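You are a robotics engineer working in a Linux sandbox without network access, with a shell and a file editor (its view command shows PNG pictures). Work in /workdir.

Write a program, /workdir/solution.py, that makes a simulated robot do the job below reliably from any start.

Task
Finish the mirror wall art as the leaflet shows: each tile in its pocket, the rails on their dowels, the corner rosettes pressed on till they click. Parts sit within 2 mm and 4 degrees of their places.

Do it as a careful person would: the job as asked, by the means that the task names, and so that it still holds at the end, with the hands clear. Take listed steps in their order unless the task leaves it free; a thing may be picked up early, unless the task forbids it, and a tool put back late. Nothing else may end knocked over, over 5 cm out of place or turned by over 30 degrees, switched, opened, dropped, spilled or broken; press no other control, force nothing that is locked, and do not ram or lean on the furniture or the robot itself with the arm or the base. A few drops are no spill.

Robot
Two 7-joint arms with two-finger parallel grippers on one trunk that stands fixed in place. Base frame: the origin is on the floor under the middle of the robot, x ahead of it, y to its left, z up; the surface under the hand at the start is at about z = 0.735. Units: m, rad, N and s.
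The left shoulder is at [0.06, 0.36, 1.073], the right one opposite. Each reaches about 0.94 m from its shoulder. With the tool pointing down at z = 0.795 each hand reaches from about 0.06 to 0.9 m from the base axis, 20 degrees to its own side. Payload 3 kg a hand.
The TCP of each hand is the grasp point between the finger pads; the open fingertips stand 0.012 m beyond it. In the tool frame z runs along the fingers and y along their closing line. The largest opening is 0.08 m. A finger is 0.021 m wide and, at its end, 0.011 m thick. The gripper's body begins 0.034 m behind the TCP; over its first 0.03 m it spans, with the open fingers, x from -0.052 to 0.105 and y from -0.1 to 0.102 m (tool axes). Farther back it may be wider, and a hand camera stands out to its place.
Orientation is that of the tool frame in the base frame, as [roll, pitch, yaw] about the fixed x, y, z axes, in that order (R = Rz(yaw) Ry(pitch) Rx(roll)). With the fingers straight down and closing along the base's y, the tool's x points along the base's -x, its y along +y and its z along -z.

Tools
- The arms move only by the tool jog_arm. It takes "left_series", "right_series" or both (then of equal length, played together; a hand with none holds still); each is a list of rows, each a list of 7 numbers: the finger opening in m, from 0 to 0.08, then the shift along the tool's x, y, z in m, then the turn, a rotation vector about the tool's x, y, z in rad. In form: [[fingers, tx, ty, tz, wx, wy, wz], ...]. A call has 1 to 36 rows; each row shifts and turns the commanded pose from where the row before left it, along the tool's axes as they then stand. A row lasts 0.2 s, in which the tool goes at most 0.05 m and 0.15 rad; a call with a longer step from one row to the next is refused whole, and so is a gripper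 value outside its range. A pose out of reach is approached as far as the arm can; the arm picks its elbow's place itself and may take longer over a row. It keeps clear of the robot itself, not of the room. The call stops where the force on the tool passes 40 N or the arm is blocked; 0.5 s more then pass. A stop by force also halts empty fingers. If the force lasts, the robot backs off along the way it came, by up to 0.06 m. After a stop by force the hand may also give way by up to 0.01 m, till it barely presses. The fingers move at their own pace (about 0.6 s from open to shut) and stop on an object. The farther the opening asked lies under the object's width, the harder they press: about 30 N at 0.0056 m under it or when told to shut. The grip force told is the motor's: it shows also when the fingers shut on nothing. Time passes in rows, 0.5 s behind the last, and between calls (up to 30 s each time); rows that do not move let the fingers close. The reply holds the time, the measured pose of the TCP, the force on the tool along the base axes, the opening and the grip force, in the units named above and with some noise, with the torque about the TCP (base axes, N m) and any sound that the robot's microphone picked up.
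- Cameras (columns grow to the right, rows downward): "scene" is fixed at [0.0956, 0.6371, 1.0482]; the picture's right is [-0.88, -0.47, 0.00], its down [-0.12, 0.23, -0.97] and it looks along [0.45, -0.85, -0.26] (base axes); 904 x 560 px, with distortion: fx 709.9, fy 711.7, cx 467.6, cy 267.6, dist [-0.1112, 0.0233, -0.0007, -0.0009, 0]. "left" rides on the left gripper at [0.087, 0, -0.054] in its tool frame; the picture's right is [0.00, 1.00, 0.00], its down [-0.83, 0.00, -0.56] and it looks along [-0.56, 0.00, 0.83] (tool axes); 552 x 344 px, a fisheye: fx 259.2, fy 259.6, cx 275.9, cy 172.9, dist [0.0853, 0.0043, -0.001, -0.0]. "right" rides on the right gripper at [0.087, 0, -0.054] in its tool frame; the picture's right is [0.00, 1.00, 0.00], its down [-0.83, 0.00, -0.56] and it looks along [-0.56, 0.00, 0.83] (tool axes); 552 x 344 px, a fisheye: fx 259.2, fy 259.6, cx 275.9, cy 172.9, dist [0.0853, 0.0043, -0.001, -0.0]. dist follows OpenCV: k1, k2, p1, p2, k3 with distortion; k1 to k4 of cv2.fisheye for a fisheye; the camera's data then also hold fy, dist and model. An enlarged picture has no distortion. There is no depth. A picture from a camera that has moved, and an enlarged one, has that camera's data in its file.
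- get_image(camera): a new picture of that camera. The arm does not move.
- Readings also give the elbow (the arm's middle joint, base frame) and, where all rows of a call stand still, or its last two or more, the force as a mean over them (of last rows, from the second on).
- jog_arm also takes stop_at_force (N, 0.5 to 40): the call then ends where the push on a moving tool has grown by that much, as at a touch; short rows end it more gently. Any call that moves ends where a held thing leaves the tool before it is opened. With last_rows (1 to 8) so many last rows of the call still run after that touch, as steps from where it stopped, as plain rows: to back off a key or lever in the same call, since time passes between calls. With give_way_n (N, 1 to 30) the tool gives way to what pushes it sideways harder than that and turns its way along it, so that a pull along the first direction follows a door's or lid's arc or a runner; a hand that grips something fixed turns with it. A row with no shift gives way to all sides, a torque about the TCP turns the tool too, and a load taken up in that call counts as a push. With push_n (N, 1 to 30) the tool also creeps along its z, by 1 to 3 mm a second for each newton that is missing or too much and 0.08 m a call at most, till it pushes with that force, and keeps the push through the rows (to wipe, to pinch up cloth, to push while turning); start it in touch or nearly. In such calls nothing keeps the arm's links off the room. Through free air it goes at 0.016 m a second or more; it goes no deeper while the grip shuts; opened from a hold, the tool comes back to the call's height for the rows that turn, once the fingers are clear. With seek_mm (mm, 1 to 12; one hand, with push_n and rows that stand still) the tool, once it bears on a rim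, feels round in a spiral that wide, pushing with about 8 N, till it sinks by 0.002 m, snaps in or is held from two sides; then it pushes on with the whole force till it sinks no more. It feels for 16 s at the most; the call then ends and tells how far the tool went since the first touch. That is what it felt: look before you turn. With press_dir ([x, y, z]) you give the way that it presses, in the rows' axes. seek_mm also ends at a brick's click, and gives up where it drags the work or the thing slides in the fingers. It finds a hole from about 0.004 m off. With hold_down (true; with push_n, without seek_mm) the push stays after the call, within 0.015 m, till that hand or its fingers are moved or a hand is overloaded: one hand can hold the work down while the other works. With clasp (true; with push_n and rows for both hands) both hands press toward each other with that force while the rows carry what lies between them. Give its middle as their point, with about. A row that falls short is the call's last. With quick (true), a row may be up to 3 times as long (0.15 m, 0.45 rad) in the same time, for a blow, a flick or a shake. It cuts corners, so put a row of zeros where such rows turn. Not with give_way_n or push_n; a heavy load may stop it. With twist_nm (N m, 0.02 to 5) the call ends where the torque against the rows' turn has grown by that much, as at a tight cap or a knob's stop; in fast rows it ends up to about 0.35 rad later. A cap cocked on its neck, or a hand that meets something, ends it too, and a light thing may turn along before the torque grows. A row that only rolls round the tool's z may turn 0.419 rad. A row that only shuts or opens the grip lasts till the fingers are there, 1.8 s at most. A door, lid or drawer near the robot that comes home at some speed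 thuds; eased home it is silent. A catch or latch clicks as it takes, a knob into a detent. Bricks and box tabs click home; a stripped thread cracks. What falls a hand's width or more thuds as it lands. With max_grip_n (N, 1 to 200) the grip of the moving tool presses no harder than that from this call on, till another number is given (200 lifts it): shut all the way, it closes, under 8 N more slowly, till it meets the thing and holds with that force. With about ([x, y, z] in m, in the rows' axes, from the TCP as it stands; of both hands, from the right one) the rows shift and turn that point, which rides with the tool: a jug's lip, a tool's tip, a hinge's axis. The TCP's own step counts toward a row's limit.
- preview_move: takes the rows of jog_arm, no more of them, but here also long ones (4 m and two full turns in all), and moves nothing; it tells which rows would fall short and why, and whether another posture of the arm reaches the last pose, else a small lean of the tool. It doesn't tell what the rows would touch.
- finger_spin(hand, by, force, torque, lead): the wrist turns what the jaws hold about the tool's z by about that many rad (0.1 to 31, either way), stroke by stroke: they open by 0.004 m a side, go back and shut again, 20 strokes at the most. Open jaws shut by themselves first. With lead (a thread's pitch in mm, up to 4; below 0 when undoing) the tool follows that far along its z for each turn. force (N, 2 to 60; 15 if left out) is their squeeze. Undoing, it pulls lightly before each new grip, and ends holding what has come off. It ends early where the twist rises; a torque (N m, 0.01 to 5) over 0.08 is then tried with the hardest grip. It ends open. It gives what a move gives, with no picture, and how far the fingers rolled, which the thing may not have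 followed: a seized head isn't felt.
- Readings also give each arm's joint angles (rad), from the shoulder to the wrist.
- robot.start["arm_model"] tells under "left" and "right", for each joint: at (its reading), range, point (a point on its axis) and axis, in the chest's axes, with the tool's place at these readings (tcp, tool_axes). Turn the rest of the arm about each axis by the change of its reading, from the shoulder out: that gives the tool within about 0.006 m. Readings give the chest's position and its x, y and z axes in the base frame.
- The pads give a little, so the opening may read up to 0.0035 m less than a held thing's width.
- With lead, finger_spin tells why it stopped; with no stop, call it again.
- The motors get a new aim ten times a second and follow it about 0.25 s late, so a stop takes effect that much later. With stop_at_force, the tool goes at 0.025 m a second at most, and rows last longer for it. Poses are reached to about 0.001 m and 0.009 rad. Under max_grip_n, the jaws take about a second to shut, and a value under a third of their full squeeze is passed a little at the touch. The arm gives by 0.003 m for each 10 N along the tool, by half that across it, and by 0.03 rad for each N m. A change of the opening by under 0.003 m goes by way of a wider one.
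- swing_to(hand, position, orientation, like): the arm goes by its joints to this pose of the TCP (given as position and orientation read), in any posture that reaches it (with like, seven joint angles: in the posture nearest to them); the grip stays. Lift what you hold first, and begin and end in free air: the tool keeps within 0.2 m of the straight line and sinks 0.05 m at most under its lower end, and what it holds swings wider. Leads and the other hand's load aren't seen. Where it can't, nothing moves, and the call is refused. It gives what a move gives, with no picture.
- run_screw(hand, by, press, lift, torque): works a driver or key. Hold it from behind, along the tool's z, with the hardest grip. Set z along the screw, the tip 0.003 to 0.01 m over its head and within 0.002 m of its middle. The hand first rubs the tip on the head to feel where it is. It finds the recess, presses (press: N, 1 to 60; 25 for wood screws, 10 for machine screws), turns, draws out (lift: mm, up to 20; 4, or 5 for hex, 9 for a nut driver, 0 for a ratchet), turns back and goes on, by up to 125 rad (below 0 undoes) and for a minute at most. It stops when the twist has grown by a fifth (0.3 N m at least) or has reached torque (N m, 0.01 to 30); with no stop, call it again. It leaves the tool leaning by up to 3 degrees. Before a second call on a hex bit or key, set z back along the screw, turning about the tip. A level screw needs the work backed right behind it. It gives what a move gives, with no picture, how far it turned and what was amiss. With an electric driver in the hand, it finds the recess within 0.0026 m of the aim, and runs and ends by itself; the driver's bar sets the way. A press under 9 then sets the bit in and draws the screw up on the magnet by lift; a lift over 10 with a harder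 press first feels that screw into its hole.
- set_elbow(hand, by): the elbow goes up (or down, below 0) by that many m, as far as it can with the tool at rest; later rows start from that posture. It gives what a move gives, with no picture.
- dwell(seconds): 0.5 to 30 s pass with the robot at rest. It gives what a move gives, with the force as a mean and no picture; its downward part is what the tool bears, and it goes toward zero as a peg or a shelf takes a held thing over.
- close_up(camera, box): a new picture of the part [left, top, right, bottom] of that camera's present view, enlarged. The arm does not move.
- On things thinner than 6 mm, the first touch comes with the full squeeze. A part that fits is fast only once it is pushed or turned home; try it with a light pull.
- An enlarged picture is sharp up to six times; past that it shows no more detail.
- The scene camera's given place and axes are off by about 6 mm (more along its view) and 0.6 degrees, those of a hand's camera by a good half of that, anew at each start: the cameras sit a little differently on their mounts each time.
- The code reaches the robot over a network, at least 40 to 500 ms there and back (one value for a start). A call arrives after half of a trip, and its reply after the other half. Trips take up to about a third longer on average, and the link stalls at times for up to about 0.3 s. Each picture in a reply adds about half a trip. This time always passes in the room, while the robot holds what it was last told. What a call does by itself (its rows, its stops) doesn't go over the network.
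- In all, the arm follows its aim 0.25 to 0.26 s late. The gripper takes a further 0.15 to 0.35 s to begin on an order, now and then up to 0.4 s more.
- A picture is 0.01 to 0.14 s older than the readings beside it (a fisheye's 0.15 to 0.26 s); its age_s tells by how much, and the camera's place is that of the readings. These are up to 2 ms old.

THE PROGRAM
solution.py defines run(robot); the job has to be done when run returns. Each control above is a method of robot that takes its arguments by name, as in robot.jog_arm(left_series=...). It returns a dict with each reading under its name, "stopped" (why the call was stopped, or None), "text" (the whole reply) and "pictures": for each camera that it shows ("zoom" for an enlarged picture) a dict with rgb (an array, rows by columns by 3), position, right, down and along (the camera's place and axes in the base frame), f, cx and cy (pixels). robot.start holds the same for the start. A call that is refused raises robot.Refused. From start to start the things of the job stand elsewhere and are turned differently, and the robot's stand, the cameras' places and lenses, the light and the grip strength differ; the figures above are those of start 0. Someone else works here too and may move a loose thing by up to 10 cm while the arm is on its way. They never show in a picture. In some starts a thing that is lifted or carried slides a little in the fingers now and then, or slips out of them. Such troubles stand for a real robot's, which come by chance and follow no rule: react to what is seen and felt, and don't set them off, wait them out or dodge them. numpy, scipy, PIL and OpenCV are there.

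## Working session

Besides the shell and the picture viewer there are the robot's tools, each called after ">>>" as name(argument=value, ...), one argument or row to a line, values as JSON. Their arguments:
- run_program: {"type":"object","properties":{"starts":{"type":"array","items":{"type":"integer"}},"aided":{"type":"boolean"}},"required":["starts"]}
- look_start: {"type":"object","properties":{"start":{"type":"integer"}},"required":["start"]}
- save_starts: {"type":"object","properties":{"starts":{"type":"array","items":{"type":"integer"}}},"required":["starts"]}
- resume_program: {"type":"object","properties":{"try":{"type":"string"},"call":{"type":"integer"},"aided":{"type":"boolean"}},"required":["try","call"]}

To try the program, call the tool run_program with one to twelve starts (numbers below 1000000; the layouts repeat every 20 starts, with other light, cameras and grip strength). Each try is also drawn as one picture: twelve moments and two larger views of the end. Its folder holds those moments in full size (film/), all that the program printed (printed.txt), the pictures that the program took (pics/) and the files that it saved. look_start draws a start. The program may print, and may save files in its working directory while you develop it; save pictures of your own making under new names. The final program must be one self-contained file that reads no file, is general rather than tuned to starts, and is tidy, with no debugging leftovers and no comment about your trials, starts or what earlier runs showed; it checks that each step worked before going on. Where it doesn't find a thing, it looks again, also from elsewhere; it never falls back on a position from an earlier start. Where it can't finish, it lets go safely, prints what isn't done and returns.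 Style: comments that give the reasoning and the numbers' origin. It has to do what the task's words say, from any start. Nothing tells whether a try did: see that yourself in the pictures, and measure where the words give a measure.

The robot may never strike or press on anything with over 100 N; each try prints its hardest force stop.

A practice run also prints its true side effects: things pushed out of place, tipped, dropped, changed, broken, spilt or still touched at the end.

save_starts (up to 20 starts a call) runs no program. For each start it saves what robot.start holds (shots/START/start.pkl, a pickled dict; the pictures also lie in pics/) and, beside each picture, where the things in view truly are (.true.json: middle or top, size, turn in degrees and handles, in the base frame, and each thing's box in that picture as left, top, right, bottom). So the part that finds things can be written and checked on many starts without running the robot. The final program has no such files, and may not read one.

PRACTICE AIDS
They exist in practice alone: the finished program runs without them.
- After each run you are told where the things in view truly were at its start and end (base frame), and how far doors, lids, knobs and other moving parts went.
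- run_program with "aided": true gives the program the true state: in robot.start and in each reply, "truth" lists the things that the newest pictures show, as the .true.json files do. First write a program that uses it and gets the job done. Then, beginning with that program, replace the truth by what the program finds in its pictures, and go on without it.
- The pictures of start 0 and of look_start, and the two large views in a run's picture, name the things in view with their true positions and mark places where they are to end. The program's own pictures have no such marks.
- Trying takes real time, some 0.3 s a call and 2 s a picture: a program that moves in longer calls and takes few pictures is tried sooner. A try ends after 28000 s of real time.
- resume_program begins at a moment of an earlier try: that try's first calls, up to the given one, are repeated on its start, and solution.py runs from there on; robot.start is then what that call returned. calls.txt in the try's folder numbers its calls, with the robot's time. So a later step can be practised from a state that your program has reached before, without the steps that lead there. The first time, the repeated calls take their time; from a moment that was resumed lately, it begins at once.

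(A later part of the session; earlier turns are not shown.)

```bash
cd /workdir; cat src/g_job.py
```

```text
# ---------------------------------------------------------------- the job

PARKING = {"left": (0.40, 0.45, 1.2), "right": (0.40, -0.40, 1.2)}     # high up, each on its own side
PANEL_FOUND = 0.62                                 # the panel matches by 0.7 to 0.95, a wrong pose by 0.55 at most


def around(pose, half_x, half_y, z=0.0):
    """The corners of a patch to take a picture of."""
    return carry(pose, ring(rectangle(half_x, half_y), z))


class Job(Bench):
    """The right hand sets all parts; the left only fetches what lies out of the right's reach."""

    def __init__(self, robot):
        super().__init__()
        self.left, self.right = Arm(robot, "left"), Arm(robot, "right")
        self.working, self.surveys = self.left, 0

    # ---- getting about

    def travel(self, arm, goal, rest=2):
        if arm is not self.working:
            self.park(self.working)
            self.working = arm
        if self.room is None:                      # nothing is known yet, but the hands start high above it all
            return arm.move(goal, rest=rest)
        load = [arm.load.shape.hull.at(arm.held)] if arm.load else []
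        arm.move(*self.route(arm, arm.pose, goal, load, arm.load), rest=rest)

    def park(self, arm):
        self.travel(arm, hand_pose(PARKING[arm.side], 0))

    def look_at(self, arm, pose, radius, skip=0, yaw=None):
        """A picture of the patch round a pose; with skip, from another place than before."""
        poses = list(itertools.islice(self.vantages(arm, pose[:3, 3], radius, yaw), skip + 1))
        if not poses:
            raise Trouble("there is no place to look from")
        arm.grip = OPEN
        self.travel(arm, poses[skip % len(poses)], rest=3)
        return arm.look(carry(pose, ring(circle(radius, 8), 0.01)))

    # ---- finding things

    def survey(self):
        """Looks over the whole table from six places, a little others each time, and finds all that is on it."""
        arm, views = self.right, []
        arm.grip, off = OPEN, 0.025 * heading(2.4 * self.surveys) * bool(self.surveys)
        self.surveys += 1
        for x, pitch, ys in ((0.52, 0.1, (-0.41, -0.16, 0.14)), (0.38, 0.38, (0.14, -0.16, -0.41))):
            for y in ys:
                pose = hand_pose((0, 0, 0), 0, toward(np.pi, pitch))
                self.travel(arm, shifted(pose, off + (x, y, 1.16) - carry(pose, MOUNT[:3, 3])), rest=3)
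                views.append(arm.look())
        self.room = Room(views)
        known, self.panel = self.panel, self.room.panel_guess()
        self.room.find_leaflets(self.panel)
        self.find_panel([self.panel, self.panel @ flat(0, 0, np.pi, 0)] + ([] if known is None else [known]))
        if arm.mount is MOUNT:
            self.calibrate(arm, ((1.57, 0.1, 0.26), (0, 0.1, 0.22), (0, 0.55, 0.3), (-1.3, 0.45, 0.26)), 1.0)
            for view in views:
                view.mount = arm.mount
            self.room = Room(views)
        self.room.find_leaflets(self.panel)
        self.things = find_things(views, self.room, panel_with(self.filled), self.panel, self.wanted())

    def wanted(self):
        return [shape for shape in SHAPES if any(seat.shape is shape and seat not in self.filled for seat in SEATS)]

    def find_panel(self, guesses):
        """Its outline is the same when turned by a half; only the pockets tell which way round it lies."""
        for skip in range(3):
            view = self.look_at(self.right, self.panel, 0.17, skip, yaw=0.0)
            spread = sliding(0.01, 0.05, 0.01, 0.02) if self.right.mount is MOUNT else sliding(0.01, 0.05)
            pose, match = max((fit_pose(view, panel_with(self.filled), guess, spread, sliding(0.015, 0.04, 1.6 * spread[2]))
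                               for guess in guesses), key=lambda fit: fit[1])
            if match > PANEL_FOUND:
                self.panel = flat(*pose[:2, 3], yaw_of(pose))
                return
        raise Trouble("the panel is not found")

    def calibrate(self, arm, angles, doubt):
        """Finds how the camera really sits on the hand, from views of the panel at several yaws and pitches."""
        sightings, model, arm.grip = [], panel_with(self.filled), OPEN
        for yaw, pitch, distance in angles:
            self.travel(arm, camera_pose(self.panel[:3, 3] + UP * 0.02, distance, yaw, pitch), rest=4)
            view = arm.look(around(self.panel, 0.135, 0.1, 0.02))
            pose, match = fit_pose(view, model, self.panel, sliding(0.01, 0.05, 0.01, 0.02), sliding(0.015, 0.03, 0.016))
            if match > PANEL_FOUND:
                sightings.append((view, pose))
        mount, panel, error = calibrate(sightings, self.panel, doubt)
        if len(sightings) < len(angles) - 1 or error > 0.6:        # good views agree within 0.2 pixels
            raise Trouble(f"the {arm.side} camera's views of the panel do not agree")
        arm.mount, self.panel = mount, panel

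    def track_panel(self, view, covers=()):
        """The panel is light and slides under a part that is led in, so each picture of it corrects its pose."""
        pose, match = fit_pose(view, panel_with(self.filled), self.panel, sliding(2 * MM, 0.01), sliding(4 * MM, 0.015),
                               view.fingers() + list(covers))
        if match < PANEL_FOUND:
            raise Trouble("the panel has moved")
        self.panel = pose

    def inspect(self, thing):
        """Settles by a close look what a thing is and where it stands."""
        rail = thing.shape is not None and thing.shape.kind == "rail"
        shapes = [shape for shape in self.wanted() if (shape.kind == "rail") == rail]
        spot = thing.pose[:3, 3] if thing.match > GOOD else np.array([*thing.spot[:2], TABLE])
        view = self.look_at(self.right, frame(spot), 0.14 if rail else 0.06, thing.looks)
        guesses = identify(view, shapes, spot, *((0.028, yaw_of(thing.pose), 0.12) if rail else (0.014,)))
        thing.looks += 1
        if guesses and guesses[0][0] > GOOD:
            thing.guesses, (thing.match, thing.shape, pose) = guesses, guesses[0]
            thing.stands_at(pose)
            thing.settled = len(guesses) < 2 or thing.match > guesses[1][0] + 0.05 or thing.looks > 2
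        elif thing.looks > 1 and thing.match > GOOD + 0.1:
            raise Trouble(f"the {thing.shape.name} has been moved")
        elif thing.looks > 1:
            thing.guesses, thing.shape, thing.settled = [], None, True

    def choose(self, shapes):
        """A thing that has one of these shapes. Rails lie in a row toward the wall and go from its open end."""
        def promise(thing):
            if thing.settled:
                return thing.match * (thing.shape in shapes)
            return max([match - 2 * (thing.match - match) for match, shape, _ in thing.guesses if shape in shapes] + [0.01])

        def order(thing):
            return min(promise(thing), GOOD - 0.1) + 0.01 * (thing.spot[1] if shapes[0].kind == "rail" else promise(thing))

        while any(map(promise, self.things)):
            thing = max(filter(promise, self.things), key=order)
            if thing.settled:
                return thing
            self.inspect(thing)
        raise Trouble("no " + " or ".join(shape.name for shape in shapes) + " is found")

    # ---- handling

    def rehearse(self, arm, thing, ways):
        """The first of the best few ways that the arm can really follow."""
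        for way in itertools.islice(ways, 5):
            pick, place = thing.pose @ way[1], way[3] @ way[1]
            if arm.can_follow([shifted(pick, UP * 0.06), pick, shifted(pick, UP * 0.06), shifted(place, UP * 0.04), place]):
                return way
        return None

    def take(self, arm, thing, grip, opening):
        shape, arm.grip = thing.shape, opening
        self.travel(arm, shifted(thing.pose @ grip, UP * HOVER), rest=3)
        view = arm.look(around(thing.pose, min(shape.radius, 0.07) + 0.015, 0.045, 0.01))
        # From here a rail's ends are out of sight, so the close look's value along it stands.
        free = np.array([shape.kind != "rail", 1, 0, 0, 0, bool(shape.period) / shape.radius])
        pose, match = fit_pose(view, shape, thing.pose, 2 * MM * free, 4 * MM * free)
        if match < GOOD:
            raise Trouble(f"the {shape.name} has been moved")
        thing.stands_at(pose)
        arm.move(shifted(pose @ grip, UP * (HOVER - 8 * MM)))
        arm.settle(shifted(pose @ grip, UP * (HOVER - 8 * MM)))
        if arm.lower(HOVER - 8 * MM, 6, 3 * MM):
            raise Trouble(f"something is in the way of the fingers at the {shape.name}")
        arm.settle(pose @ grip)
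        arm.fingers(0)
        if abs(arm.opening - shape.width + 1.5 * MM) > 2.5 * MM:   # the pads give about 1.5 mm
            raise Trouble(f"the fingers have missed the {shape.name}")
        # The fingers centre the part between them and square it; along them it stays where it stood.
        arm.load, arm.held = thing, inverse(grip)
        arm.held[[0, 2], 3] = (inverse(arm.pose) @ pose)[[0, 2], 3]

    def look_in_hand(self, arm, touched=False):
        """A picture past the held part; corrects the part's pose if it has slid between the pads.

        One picture tells a slide along the fingers poorly from a slide across them, so the height
        is freed only if the part has clearly moved, and stays as it is if a touch has given it.
        """
        shape, view = arm.load.shape, arm.look()
        pose, along = view.tool @ arm.held, shape.name != "long rail"       # its ends are out of sight
        fit, match = fit_pose(view, shape, pose, [2 * MM * along, 0.2 * MM, 0, 0, 0, 0.003], [3 * MM * along, 0, 0, 0, 0, 0])
        if touched or apart(fit[:3, 3], pose[:3, 3]) > 0.8 * MM or match < 0.7:
            free = np.array([along, 0, not touched, 0, 15, 0])
            slid, better = fit_pose(view, shape, pose, 3 * MM * free + [0, 0.2 * MM, 0.5 * MM, 0, 0, 0.003], 8 * MM * free)
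            fit = slid if better > match + 0.03 else fit
        arm.held = inverse(view.tool) @ fit
        return view

    def let_go(self, arm):
        """Opens by 2 mm a side, which is what the next row of tiles leaves, and rises."""
        arm.load = None
        arm.fingers(arm.opening + 5.5 * MM)
        arm.move(shifted(arm.pose, UP * HOVER), step=0.015, rest=1)

    def set_down(self, arm, goal):
        """Stands the held thing on the table."""
        thing = arm.load
        self.travel(arm, shifted(goal @ inverse(arm.held), UP * 0.02), rest=3)
        self.look_in_hand(arm)
        arm.move(shifted(goal @ inverse(arm.held), UP * 8 * MM), step=5 * MM)
        arm.lower(14 * MM, 4)
        thing.stands_at(goal)
        thing.settled, thing.looks = False, 0
        self.let_go(arm)

    def drag(self, arm, thing, tool, shifts):
        arm.grip = 0.0
        self.travel(arm, shifted(tool, UP * 0.01))
        arm.settle(shifted(tool, UP * 0.01))
        if not arm.lower(0.014, 2) or abs(arm.position[2] - tool[2, 3]) > 3.5 * MM:
            raise Trouble(f"the fingers have missed the {thing.shape.name}")
        # 4 N give the fingertips a sure hold on a part that weighs a quarter of one.
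        start, down = arm.pose, [float(value) for value in -arm.pose[2, :3]]
        arm.jog(arm.rows([start] * 3 + [shifted(start, shift) for shift in shifts], 4 * MM), push_n=4, press_dir=down)
        thing.stands_at(shifted(thing.pose, shifts[-1]))
        thing.settled, thing.looks = False, 0
        arm.move(shifted(arm.pose, UP * 0.02), step=5 * MM)

    def bring_near(self, thing):
        """Moves a thing that can't go straight to its seat: by a grasp if there is one, else by a pull."""
        for arm in (self.right, self.left):
            way = self.rehearse(arm, thing, self.onto_table(arm, self.right, thing))
            if way:
                self.ready(arm)
                self.take(arm, thing, *way[1:3])
                return self.set_down(arm, way[3])
        for arm in sorted((self.right, self.left), key=lambda arm: apart(arm.shoulder, thing.spot)):
            for tool, shifts in itertools.islice(self.drags(arm, thing), 5):
                if arm.can_follow([shifted(tool, UP * 0.05), tool, shifted(tool, shifts[-1])]):
                    self.ready(arm)
                    return self.drag(arm, thing, tool, shifts)
        raise Trouble(f"the {thing.shape.name} is out of the hands' reach")

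    def ready(self, arm):
        if arm.mount is MOUNT:
            self.calibrate(arm, ((-1.2, 0.1, 0.3), (-0.7, 0.0, 0.26), (-1.2, -0.2, 0.24)), 0.2 * MM)

    def insert(self, seat, goal):
        """Leads the held part into its seat and lets go. Its bevel takes up 2 mm; where that is not
        enough, the touch gives its true height, and a new picture then gives its place."""
        arm, shape, entry = self.right, seat.shape, ENTRY[seat.shape.kind]
        place = inverse(self.panel) @ goal
        self.travel(arm, shifted(goal @ inverse(arm.held), UP * (entry + 10 * MM)), rest=3)
        view = self.look_in_hand(arm)
        self.track_panel(view, [shape.hull.at(view.tool @ arm.held)])
        for x, y in ((0, 0), (0, 0), (2, 0), (-2, 0), (0, 1.5), (0, -1.5), (4, 0), (-4, 0), (6.5, 0), (-6.5, 0)):
            goal = self.panel @ place
            above = goal @ flat(x * MM, y * MM, 0, entry + 2.5 * MM) @ inverse(arm.held)
            arm.move(above, step=5 * MM, rest=1)
            arm.settle(above)
            if self.push_home(seat, goal):
                return self.let_go(arm)
            # It rests on the rim, the dowels or the stud, sunk in by about half its bevel.
            rests = arm.pose @ arm.held
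            arm.held = inverse(arm.pose) @ shifted(rests, UP * (goal[2, 3] + entry - 0.8 * MM - rests[2, 3]))
            arm.move(shifted(arm.pose, UP * 8 * MM), step=4 * MM, rest=3)
            view = self.look_in_hand(arm, touched=True)
            self.track_panel(view, [shape.hull.at(view.tool @ arm.held)])
        raise Trouble(f"the {shape.name} does not go in")

    def push_home(self, seat, goal):
        """Lowers the held part with a light hand; returns whether it went in."""
        arm, entry = self.right, ENTRY[seat.shape.kind]

        def left():
            return (arm.pose @ arm.held)[2, 3] - goal[2, 3]

        # A bevel that leads the part aside may stop the first, lightest push.
        for force in (4, 7):
            if left() > 1.2 * MM:
                arm.lower(left() + (0.5 * MM if seat.shape.kind != "rosette" else 0), force)
        if seat.shape.kind == "rosette":           # it clicks at about 6 N, 1 mm above its seat
            for force in (12, 20, 30):
                if left() < entry / 2 and "snap" not in arm.heard:
                    arm.lower(left() + force * 0.3 * MM, force)
            return left() < entry / 2
        return left() < 0.4 * entry or self.sits(arm.look(), seat)

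    def sits(self, view, seat):
        """Whether the picture shows the part in its seat. One that rides high looks shifted by nearly as much."""
        shape, pose = seat.shape, self.panel @ seat.pose
        covers = view.fingers() + [solid.at(self.panel) for solid in panel_with(set(self.filled) - {seat}).solids]
        swing = bool(shape.period) / shape.radius
        fit, match = fit_pose(view, shape, pose, sliding(2 * MM, 2 * MM * swing), sliding(4 * MM, 3 * MM * swing), covers)
        return match > GOOD and np.linalg.norm(carry(fit, shape.corners) - carry(pose, shape.corners), axis=1).max() < 1.7 * MM

    def check(self, seat):
        """Looks at a seat, a rail's from the side, and presses on a part that is not yet down."""
        arm, shape = self.right, seat.shape
        for skip in range(3):
            pose = self.panel @ seat.pose
            yaw = wrap(2 * yaw_of(pose) + np.pi) / 2 if shape.kind == "rail" else yaw_and_lean(arm.pose)[0]
            view = self.look_at(arm, pose, max(0.09, shape.radius + 0.02), skip, yaw)
            self.track_panel(view, [shape.hull.at(pose)])
            if self.sits(view, seat):
                return True
        return False

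    def mount_next(self, step):
        """Puts one more part of a step in place, or brings one nearer."""
        thing = self.choose([shape for shape in self.wanted() if any(seat.shape is shape and seat.step == step for seat in SEATS)])
        way = self.rehearse(self.right, thing, self.onto_seats(self.right, thing, thing.pose))
        if not way:
            return self.bring_near(thing)
        _, grip, opening, goal, seat = way
        self.take(self.right, thing, grip, opening)
        self.insert(seat, goal)
        self.things.remove(thing)
        if not self.check(seat):
            raise Trouble(f"the {seat.shape.name} is not in its seat")
        self.filled.append(seat)

    def free_hands(self):
        """Stands what a hand holds back where it came from, and takes the hand up."""
        arm = self.working
        if arm.load:
            self.set_down(arm, arm.load.pose)
        if arm.position[2] < CRUISE + 0.03:
            arm.grip = max(arm.grip, arm.opening + 5.5 * MM) if arm.opening > 5 * MM else arm.grip
            arm.fingers(arm.grip)
            arm.move(shifted(arm.pose, UP * 0.05), step=0.01)

    def work(self):
        """Follows the leaflet step by step. After any trouble the table is surveyed anew."""
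        known, setbacks = False, 0
        while len(self.filled) < len(SEATS) and setbacks < 12:
            try:
                if not known:
                    self.free_hands()
                    self.survey()
                    known = True
                done = len(self.filled)
                self.mount_next(min(seat.step for seat in SEATS if seat not in self.filled))
                setbacks = 0 if len(self.filled) > done else setbacks + 1
            except Trouble as trouble:
                print(f"Looking again: {trouble}.")
                known, setbacks = False, setbacks + 2


def run(robot):
    job = Job(robot)
    try:
        job.work()
    except robot.Refused as refusal:
        print("The robot refused a call:", refusal)
    try:
        job.free_hands()
        job.park(job.working)
    except (Trouble, robot.Refused) as trouble:
        print("While clearing the hands:", trouble)
    missing = [seat.shape.name for seat in SEATS if seat not in job.filled]
    print("Not done: " + ", ".join(missing) if missing else "The wall art is finished.")
```

```bash
cd /workdir; cat src/a_geom.py src/b_kit.py src/c_vision.py
```

```text
import functools
import itertools

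import cv2
import numpy as np
from scipy import ndimage
from scipy.optimize import least_squares
from scipy.spatial import ConvexHull
from scipy.spatial.transform import Rotation

MM = 0.001
TABLE = 0.735                      # height of the table top, from the robot's description
UP = np.array([0.0, 0.0, 1.0])


# ---------------------------------------------------------------- geometry

def frame(position=(0, 0, 0), axes=np.eye(3)):
    """A pose as a 4 x 4 matrix."""
    pose = np.eye(4)
    pose[:3, :3], pose[:3, 3] = axes, position
    return pose


def turn(vector):
    return Rotation.from_rotvec(vector).as_matrix()


def turn_of(axes):
    return Rotation.from_matrix(axes[:3, :3]).as_rotvec()


def nudge(six):
    """The pose that shifts by the first three numbers and turns by the last three."""
    return frame(six[:3], turn(six[3:6]))


def inverse(pose):
    return frame(-pose[:3, :3].T @ pose[:3, 3], pose[:3, :3].T)


def carry(pose, points):
    return np.asarray(points) @ pose[:3, :3].T + pose[:3, 3]


def flat(x, y, yaw=0.0, z=TABLE):
    """The pose of a thing that stands upright."""
    return frame((x, y, z), turn(UP * yaw))


def yaw_of(pose):
    return np.arctan2(pose[1, 0], pose[0, 0])


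def shifted(pose, by):
    return frame(pose[:3, 3] + by, pose[:3, :3])


def wrap(angle):
    return (angle + np.pi) % (2 * np.pi) - np.pi


def heading(angle):
    return np.array([np.cos(angle), np.sin(angle), 0.0])


def apart(a, b):
    """Distance between two points, seen from above."""
    return float(np.hypot(a[0] - b[0], a[1] - b[1]))


def ring(outline, z):
    return np.c_[outline, np.full(len(outline), z)]


def rectangle(half_x, half_y):
    return np.array([[-half_x, -half_y], [half_x, -half_y], [half_x, half_y], [-half_x, half_y]])


def circle(radius, count=24):
    angles = np.arange(count) * 2 * np.pi / count
    return radius * np.c_[np.cos(angles), np.sin(angles)]


def inset(outline, by):
    """A counter-clockwise convex outline with each side moved inward."""
    ahead = np.roll(outline, -1, 0) - outline
    after = ahead[:, ::-1] * [-1, 1] / np.linalg.norm(ahead, axis=1)[:, None]
    before = np.roll(after, 1, 0)
    return outline + by * (before + after) / (1 + (before * after).sum(1))[:, None]


def sides(points):
    return list(zip(points, np.roll(points, -1, 0)))


def chop(lines, length):
    """Cuts lines into short pieces; the picture is asked about each piece on its own."""
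    pieces = []
    for a, b in lines:
        points = np.linspace(a, b, max(1, round(np.linalg.norm(b - a) / length)) + 1)
        pieces += zip(points[:-1], points[1:])
    return np.array(pieces)


class Solid:
    """A convex body, kept as its corners and its planes (outward normal, offset)."""

    def __init__(self, corners, planes=None):
        self.corners = np.asarray(corners, float)
        self.planes = np.unique(ConvexHull(self.corners).equations.round(7), axis=0) if planes is None else planes
        self.box = self.corners.min(0), self.corners.max(0)

    def at(self, pose):
        return Solid(carry(pose, self.corners), self.planes @ inverse(pose))

    def heights(self, points):
        return points @ self.planes[:, :3].T + self.planes[:, 3]

    def bends_at(self, point):
        """Whether a point of the surface lies on an edge."""
        return np.ptp(self.planes[np.abs(self.heights(point)) < 1e-6, :3], axis=0).max() > 0.01

    def gap(self, other):
        """A distance that the two bodies keep at the least; below 0 they may overlap."""
        return max(self.heights(other.corners).min(0).max(), other.heights(self.corners).min(0).max())

    def hides(self, eye, points, skin=0.15 * MM):
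        """Which of the points the body covers. The skin keeps its own front edges in sight."""
        start, end = self.heights(points) + skin, self.heights(eye)[..., None, :] + skin
        share = start / np.where(start == end, 1e-12, start - end)
        enters = np.where(start > 0, np.where(end < 0, share, np.inf), 0).max(-1)
        leaves = np.where(end > 0, np.where(start < 0, share, -np.inf), 1).min(-1)
        return enters < leaves


def block(xs, ys, zs):
    return Solid(np.array(list(itertools.product(xs, ys, zs))))


def column(points, bottom, top):
    """The upright solid that stands on the outline of these points."""
    outline = points[ConvexHull(points[:, :2]).vertices, :2]
    return Solid(np.vstack([ring(outline, bottom), ring(outline, top)]))


# ---------------------------------------------------------------- the kit
# All measures of the kit, in mm, are taken from calibrated close-ups of its parts. The panel's
# frame has its origin under the panel's middle, x along its length and z up, as the leaflet draws it.

BASE, FACE = (149, 109, 8), (125, 85, 21.4)         # half length, half width, height
POCKET_FLOOR, PLAY = 16, 0.6                       # the play is on each side of a tile
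ROW_TURN = np.radians(12)
# Leaflet step, colour, the row's offset and width, then the pocket's middle along the row,
# its length at half width, and the slant of its two ends in degrees.
TILES = [
    (2, "silver", 0, 30, -76.45, 40.6, 25, -25),
    (2, "gold", 0, 30, -26.06, 51.7, -25, 11),
    (2, "silver", 0, 30, 24.05, 39.6, 11, -31),
    (2, "black", 0, 30, 72.4, 48.65, -31, 18),
    (3, "gold", 42, 20, -73.05, 37.7, -27, 31),
    (3, "black", 42, 20, -34.05, 31.7, 31, -21.5),
    (3, "silver", 42, 20, 10.0, 47.65, -22, 35),
    (4, "black", -43, 24, -15.0, 45.8, -30, 18.5),
    (4, "silver", -43, 24, 28.6, 32.6, 18.5, 40),
    (4, "gold", -43, 24, 71.55, 44.8, 40, -22),
]
# Every part has a 1.5 mm bevel at its foot that leads it in; from above it is never seen.
TILE_RINGS = [(0, 1.5), (0, 12.4), (1.6, 14)]      # inset and height
RAIL_RINGS = [(9, 1.6), (9, 19.2), (5.4, 22)]      # half width and height
LONG_RAIL, SHORT_RAIL = 243, 163
STUD = (136, 96)                                   # the rails' dowels stand on the lines between the studs
ROSETTE_RINGS = [[(13, 1), (13, 23.3)],            # radius and height: stem, cap and gem
                 [(18, 23.3), (18, 31.5), (16.5, 33)],
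                 [(13.4, 34.6), (7.8, 38.2)]]
# How far above its seat a part first meets the pocket's rim, the dowels or the stud.
ENTRY = {"tile": 5.4 * MM, "rail": 10 * MM, "rosette": 14 * MM}


class Model:
    """A thing's shape: the edges that a picture can show, and the solids that it fills."""

    def __init__(self, edges, solids, faint=3.0):
        self.edges, self.solids = edges, solids
        self.faint = faint                         # the slope of colour, per pixel, that counts as half an edge


class Shape(Model):
    """One sort of part, with its origin under its middle and x along its length."""

    def __init__(self, kind, name, colour, layers, period):
        layers = [[points * MM for points in rings] for rings in layers]
        solids = [Solid(np.vstack(rings)) for rings in layers]
        lines = [line for rings in layers for points in rings for line in sides(points)]
        if period:
            lines += [line for lower, upper in zip(layers[0], layers[0][1:]) for line in zip(lower, upper)]
            lines = [line for line in lines if solids[0].bends_at(np.mean(line, 0))]
        super().__init__(chop(lines, (3.5 if kind == "tile" else 5) * MM), solids)
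        self.kind, self.name, self.colour = kind, name, colour
        self.period = period                       # the turn after which it looks the same, 0 if round
        self.corners = np.vstack([solid.corners for solid in solids])
        self.width, self.height = np.ptp(self.corners[:, 1]), self.corners[:, 2].max()
        self.radius = np.hypot(*self.corners[:, :2].T).max()
        self.hull = column(self.corners, 0, self.height)


class Seat:
    """A place on the panel, the shape that belongs there and the leaflet's step that puts it there."""

    def __init__(self, step, shape, pose):
        self.step, self.shape, self.pose = step, shape, pose


def build_kit():
    """The panel's model and its seats in the leaflet's order."""
    seats, lines = [], []
    for step, colour, offset, width, middle, length, left, right in TILES:
        half, slants = width / 2 + PLAY, np.tan(np.radians([left, right]))
        pocket = np.array([[-length / 2 - half * slants[0], -half], [length / 2 - half * slants[1], -half],
                           [length / 2 + half * slants[1], half], [-length / 2 + half * slants[0], half]])
        rings = [ring(inset(pocket, PLAY + by), z) for by, z in TILE_RINGS]
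        tile = Shape("tile", f"{colour} tile {np.ptp(rings[0][:, 0]):.0f} x {width}", colour, [rings], 2 * np.pi)
        pose = flat(0, 0, ROW_TURN, 0) @ flat(middle * MM, offset * MM, 0, POCKET_FLOOR * MM)
        seats.append(Seat(step, tile, pose))
        lines += sides(carry(pose, ring(pocket, FACE[2] - POCKET_FLOOR) * MM))
    for name, length, (x, y), yaw in (("long rail", LONG_RAIL, (0, STUD[1]), 0),
                                      ("short rail", SHORT_RAIL, (STUD[0], 0), np.pi / 2)):
        rail = Shape("rail", name, "gold", [[ring(rectangle(length / 2, half), z) for half, z in RAIL_RINGS]], np.pi)
        seats += [Seat(5, rail, flat(side * x * MM, side * y * MM, yaw, BASE[2] * MM)) for side in (1, -1)]
    rosette = Shape("rosette", "rosette", "gold", [[ring(circle(r), z) for r, z in rings] for rings in ROSETTE_RINGS], 0)
    seats += [Seat(6, rosette, flat(x * MM, y * MM, 0, BASE[2] * MM)) for x, y in rectangle(*STUD)]
    slabs = [[ring(rectangle(x, y), z) * MM for z in (0, top)] for x, y, top in (BASE, FACE)]
    lines += sides(slabs[1][1]) + sides(slabs[0][1]) + sides(slabs[0][0])
    return Model(chop(lines, 7 * MM), [Solid(np.vstack(rings)) for rings in slabs], faint=7.0), seats


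PANEL, SEATS = build_kit()
SHAPES = list(dict.fromkeys(seat.shape for seat in SEATS))


def panel_with(seats):
    """The model of the panel with the parts in these seats."""
    return Model(np.vstack([PANEL.edges] + [carry(seat.pose, seat.shape.edges[::2]) for seat in seats]),
                 PANEL.solids + [solid.at(seat.pose) for seat in seats for solid in seat.shape.solids], PANEL.faint)


# ---------------------------------------------------------------- pictures

# A hand camera's place and axes (right, down, along) in the tool's frame, as the robot gives them.
MOUNT = frame((0.0868, 0, -0.054), np.array([[0, 1, 0], [-0.8269, 0, -0.5624], [-0.5624, 0, 0.8269]]).T)
MOUNT[:3, :3] = turn(turn_of(MOUNT))


@functools.lru_cache
def finger_solids(opening, margin=0.0):
    """The two fingers in the tool's frame: 21 mm wide, 11 mm thick at the tip, thicker toward the hand."""
    levels = [(12 * MM + margin, 11 * MM), (-25 * MM, 21 * MM), (-34 * MM, 24 * MM)]
    return [Solid([(x * (10.5 * MM + margin), side * y, z) for x in (-1, 1) for z, thick in levels
                   for y in (opening / 2 - margin, opening / 2 + thick + margin)]) for side in (-1, 1)]


class View:
    """An enlarged picture (it has no distortion) with the pose of the tool that took it."""

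    def __init__(self, picture, tool, mount, opening):
        self.rgb = np.asarray(picture["rgb"], np.float32)
        # The root evens out the contrast between the black tiles and the glare of the mirrors.
        self.tone = cv2.GaussianBlur(16 * np.sqrt(self.rgb + 4), (0, 0), 0.7)
        self.logs = np.log(cv2.GaussianBlur(self.rgb, (0, 0), 1.0) + 6)
        self.f = picture["f"]
        self.centre = np.array([picture["cx"], picture["cy"]]) - 0.5
        self.tool, self.mount, self.opening = tool, mount, opening

    @property
    def camera(self):
        return self.tool @ self.mount

    def pixels(self, seen):
        """Pixels of points that are given in the camera's frame."""
        return self.centre + self.f * seen[..., :2] / np.maximum(seen[..., 2:], 0.01)

    def project(self, points):
        return self.pixels(carry(inverse(self.camera), points))

    def inside(self, pixels, border=0):
        return ((pixels >= border) & (pixels <= np.array(self.rgb.shape[1::-1]) - 1 - border)).all(-1)

    def on_level(self, pixels, z):
        """Where the rays through these pixels meet the height z."""
        rays = (np.asarray(pixels, float) - self.centre) / self.f
        rays = np.concatenate([rays, np.ones_like(rays[..., :1])], -1) @ self.camera[:3, :3].T
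        return self.camera[:3, 3] + rays * (z - self.camera[2, 3]) / np.minimum(rays[..., 2:], -1e-3)

    def fingers(self):
        return [solid.at(self.tool) for solid in finger_solids(self.opening, 1.5 * MM)]

    def open_edges(self, model, pose, covers=()):
        """The model's edges that are in the picture and neither behind itself nor behind the covers."""
        middles = carry(pose, model.edges.mean(1))
        ends = self.project(carry(pose, model.edges))
        seen = self.inside(ends, 4).all(1) & (np.linalg.norm(ends[:, 1] - ends[:, 0], axis=1) > 1.5)
        for solid in [solid.at(pose) for solid in model.solids] + list(covers):
            seen &= ~solid.hides(self.camera[:3, 3], middles)
        return model.edges[seen]

    def slopes(self, ends, reach):
        """How steeply the colour changes across short lines, every half pixel up to reach to either side."""
        along = ends[:, 1] - ends[:, 0]
        across = along[:, ::-1] * [-1, 1] / np.linalg.norm(along, axis=1)[:, None]
        offsets = np.arange(-2 * reach - 1, 2 * reach + 2) / 2
        spots = ends[:, None, 0] + along[:, None] * np.linspace(0.1, 0.9, 7)[:, None]
        spots = (spots[:, :, None] + across[:, None, None] * offsets[:, None]).astype(np.float32)
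        tones = cv2.remap(self.tone, spots.reshape(-1, len(offsets), 2), None, cv2.INTER_LINEAR,
                          borderMode=cv2.BORDER_REPLICATE).reshape(len(ends), 7, -1, 3).mean(1)
        return np.linalg.norm(tones[:, 2:] - tones[:, :-2], axis=2), across


def strength(slope, faint):
    """Between 0 and 1, so that one glaring edge counts no more than one that is just clear."""
    return slope ** 2 / (slope ** 2 + faint ** 2)


def fit_pose(view, model, pose, spread, span=(), covers=None):
    """Corrects a thing's pose till its edges lie on those in the picture.

    spread tells how far off the pose may be, as shifts and turns along the thing's own axes.
    A grid search as wide as span comes first, because the two lines of a bevel would trap a plain
    descent. Returns the pose and the match: the share of the edges that the picture confirms.
    """
    edges = view.open_edges(model, pose, view.fingers() if covers is None else covers)
    if len(edges) < 8:
        return pose, 0.0
    start, numbers = inverse(view.camera) @ pose, np.zeros(6)

    def measure(edges, reach):
        """The picture's edges near each piece: their weight, their offset, and how the piece moves."""
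        ends, *moved = [view.pixels(carry(start @ nudge(numbers + step), edges))
                        for step in 1e-5 * np.eye(7, 6, -1)]
        slope, across = view.slopes(ends, reach)
        left, middle, right = slope[:, :-2], slope[:, 1:-1], slope[:, 2:]
        bend = np.minimum(left - 2 * middle + right, -1e-6)
        where = (np.arange(1, 4 * reach) - 2 * reach + np.clip((left - right) / (2 * bend), -0.5, 0.5)) / 2
        # A weak ripple beside a strong edge is only that edge's fringe.
        fringe = np.sqrt(middle / (ndimage.maximum_filter1d(middle, 9, axis=1) + 1e-6))
        peaks = np.where((middle >= left) & (middle > right), strength(middle, model.faint) * fringe, 0)
        return peaks, where, np.einsum("kec,ec->ek", (np.array(moved) - ends).mean(2) / 1e-5, across)

    def nearest(peaks, where, expected, width):
        votes = peaks * np.exp(-0.5 * ((where - expected[:, None]) / width) ** 2)
        best = np.arange(len(votes)), votes.argmax(1)
        return where[best], votes[best]

    searched, few = np.flatnonzero(span), edges[::1 + len(edges) // 200]
    span = np.array(span, float)[searched]
    while len(searched):
        pixels = np.abs(measure(few, 1)[2][:, searched]) * span
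        reach, typical = int(min(pixels.sum(1).max(), 150)) + 4, np.percentile(pixels, 80, axis=0) + 1e-6
        step = 1.2
        while np.prod(2 * np.ceil(typical / step) + 1) > 20000:
            step *= 1.2
        counts = np.ceil(typical / step).astype(int)
        grid = np.stack(np.meshgrid(*[np.linspace(-1, 1, 2 * n + 1) for n in counts]), -1).reshape(-1, len(span)) * span
        peaks, _, gain = measure(few, reach)
        wide = ndimage.gaussian_filter1d(ndimage.maximum_filter1d(peaks, 2 * int(step) + 1, axis=1), step, axis=1)
        columns = np.rint(2 * gain[:, searched] @ grid.T).astype(int) + 2 * reach - 1
        numbers[searched] += grid[np.take_along_axis(wide, columns.clip(0, wide.shape[1] - 1), 1).sum(0).argmax()]
        if step < 1.8:
            break
        span *= 2.0 / counts.clip(4)
    stiffness = np.maximum(spread, 1e-6) ** -2.0
    for widths in ((2.5, 2.0, 1.5), (1.2, 1.0, 1.0, 1.0)):
        peaks, where, gain = measure(edges, 8)
        change = np.zeros(6)
        for width in widths:
            offset, weight = nearest(peaks, where, gain @ change, width)
            change = np.linalg.solve(gain.T @ (gain * weight[:, None]) + np.diag(stiffness),
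                                     gain.T @ (offset * weight) - numbers * stiffness)
        numbers += change
    return pose @ nudge(numbers), float(nearest(peaks, where, gain @ change, 1.2)[1].mean())


def sliding(shift, yaw, lift=0.0, tilt=0.0):
    """The six numbers of spread or span for a thing that stands upright."""
    return np.array([shift, shift, lift, tilt, tilt, yaw])


def calibrate(sightings, panel, doubt):
    """The camera's true mount and the panel's pose, from the panel's poses as single views have them.

    doubt tells how far off the given pose of the panel may be. Also returns the error left, in pixels.
    """
    marks = PANEL.edges[::12, 0]

    def unpack(numbers):
        return MOUNT @ nudge(numbers[:6]), panel @ flat(*numbers[6:], z=0)

    def errors(numbers):
        true_mount, true_panel = unpack(numbers)
        wrong = [numbers / np.repeat([4 * MM, 0.01, doubt], 3)]
        for view, pose in sightings:
            seen = view.project(carry(pose, marks))
            predicted = view.pixels(carry(inverse(view.tool @ true_mount) @ true_panel, marks))
            wrong.append((predicted - seen)[view.inside(seen)].ravel())
        return np.concatenate(wrong)

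    result = least_squares(errors, np.zeros(9), x_scale=MM)
    return *unpack(result.x), float(np.sqrt(np.mean(result.fun[9:] ** 2)))


def search(view, shapes, spot, radius, yaw=0.0, swing=np.pi):
    """Tries each shape at each place and turn near a spot; returns (match, shape, pose), the best first.

    The picture is laid flat at the height of the shapes' shoulder, where a part's outline is the same
    wherever it stands. Each cell of that map tells how strong an edge it holds in each of 12 directions.
    """
    cell, fine, level = 1 * MM, 3, TABLE + 0.85 * shapes[0].height
    steps = int(radius / cell)
    half = steps + int((max(shape.radius for shape in shapes) + 2 * shapes[0].height) / cell)
    axis = (np.arange(fine * (2 * half + 1)) - fine * half - fine // 2) * cell / fine
    x, y = np.meshgrid(spot[0] + axis, spot[1] + axis)
    pixels = view.project(np.stack([x, y, np.full_like(x, level)], -1)).astype(np.float32)
    laid = cv2.remap(view.tone, pixels, None, cv2.INTER_CUBIC, borderMode=cv2.BORDER_REPLICATE)
    eye = view.camera[:3, 3]
    pixel = np.linalg.norm(eye - [*spot[:2], level]) / view.f / (cell / fine)
    dx, dy = (cv2.Sobel(laid, cv2.CV_32F, *order, scale=max(pixel, 0.7) / 8) for order in ((1, 0), (0, 1)))
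    cos2, sin2 = (cv2.GaussianBlur(part.sum(2), (0, 0), 1.2) for part in (dx * dx - dy * dy, 2 * dx * dy))
    sharp, angle = strength(np.hypot(cos2, sin2) ** 0.5, 3.0), np.arctan2(sin2, cos2) / 2
    maps = np.array([cv2.resize(sharp * np.exp(-16 * np.sin(angle - k * np.pi / 12) ** 2), (2 * half + 1,) * 2,
                                interpolation=cv2.INTER_AREA) for k in range(12)], np.float32)
    windows = np.lib.stride_tricks.sliding_window_view(maps, (2 * steps + 1,) * 2, axis=(1, 2))
    found = []
    for shape in shapes:
        reach = min(swing, shape.period / 2)
        yaws = yaw + np.linspace(-reach, reach, 1 + int(2 * reach * shape.radius / (2 * MM)))
        axes, lever = turn(yaws[:, None] * UP), np.array([*spot[:2], TABLE]) - eye
        hidden = np.any([solid.hides(-lever @ axes, shape.edges.mean(1)) for solid in shape.solids], 0)
        ends = np.einsum("yij,epj->yepi", axes, shape.edges) + lever
        ends = ends[..., :2] * (level - eye[2]) / ends[..., 2:] - lever[:2]
        along = ends[:, :, 1] - ends[:, :, 0]
        directions = np.rint(np.arctan2(along[..., 0], -along[..., 1]) * 12 / np.pi).astype(int) % 12
        cells = (np.rint(ends.mean(2) / cell).astype(int) + half - steps).clip(0, 2 * (half - steps))
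        scores = np.array([windows[directions[k, seen], cells[k, seen, 1], cells[k, seen, 0]].mean(0)
                           for k, seen in enumerate(~hidden)])
        k, row, column = np.unravel_index(scores.argmax(), scores.shape)
        found.append((scores.max(), shape, flat(*(spot[:2] + (np.array([column, row]) - steps) * cell), yaws[k])))
    refined = []
    for _, shape, pose in sorted(found, key=lambda item: -item[0])[:5]:
        swing = 2.5 * MM / shape.radius if shape.period else 0
        pose, match = fit_pose(view, shape, pose, sliding(3 * MM, 2 * swing, 0.3 * MM), sliding(2 * MM, swing))
        refined.append((match, shape, pose))
    return sorted(refined, key=lambda item: -item[0])
```

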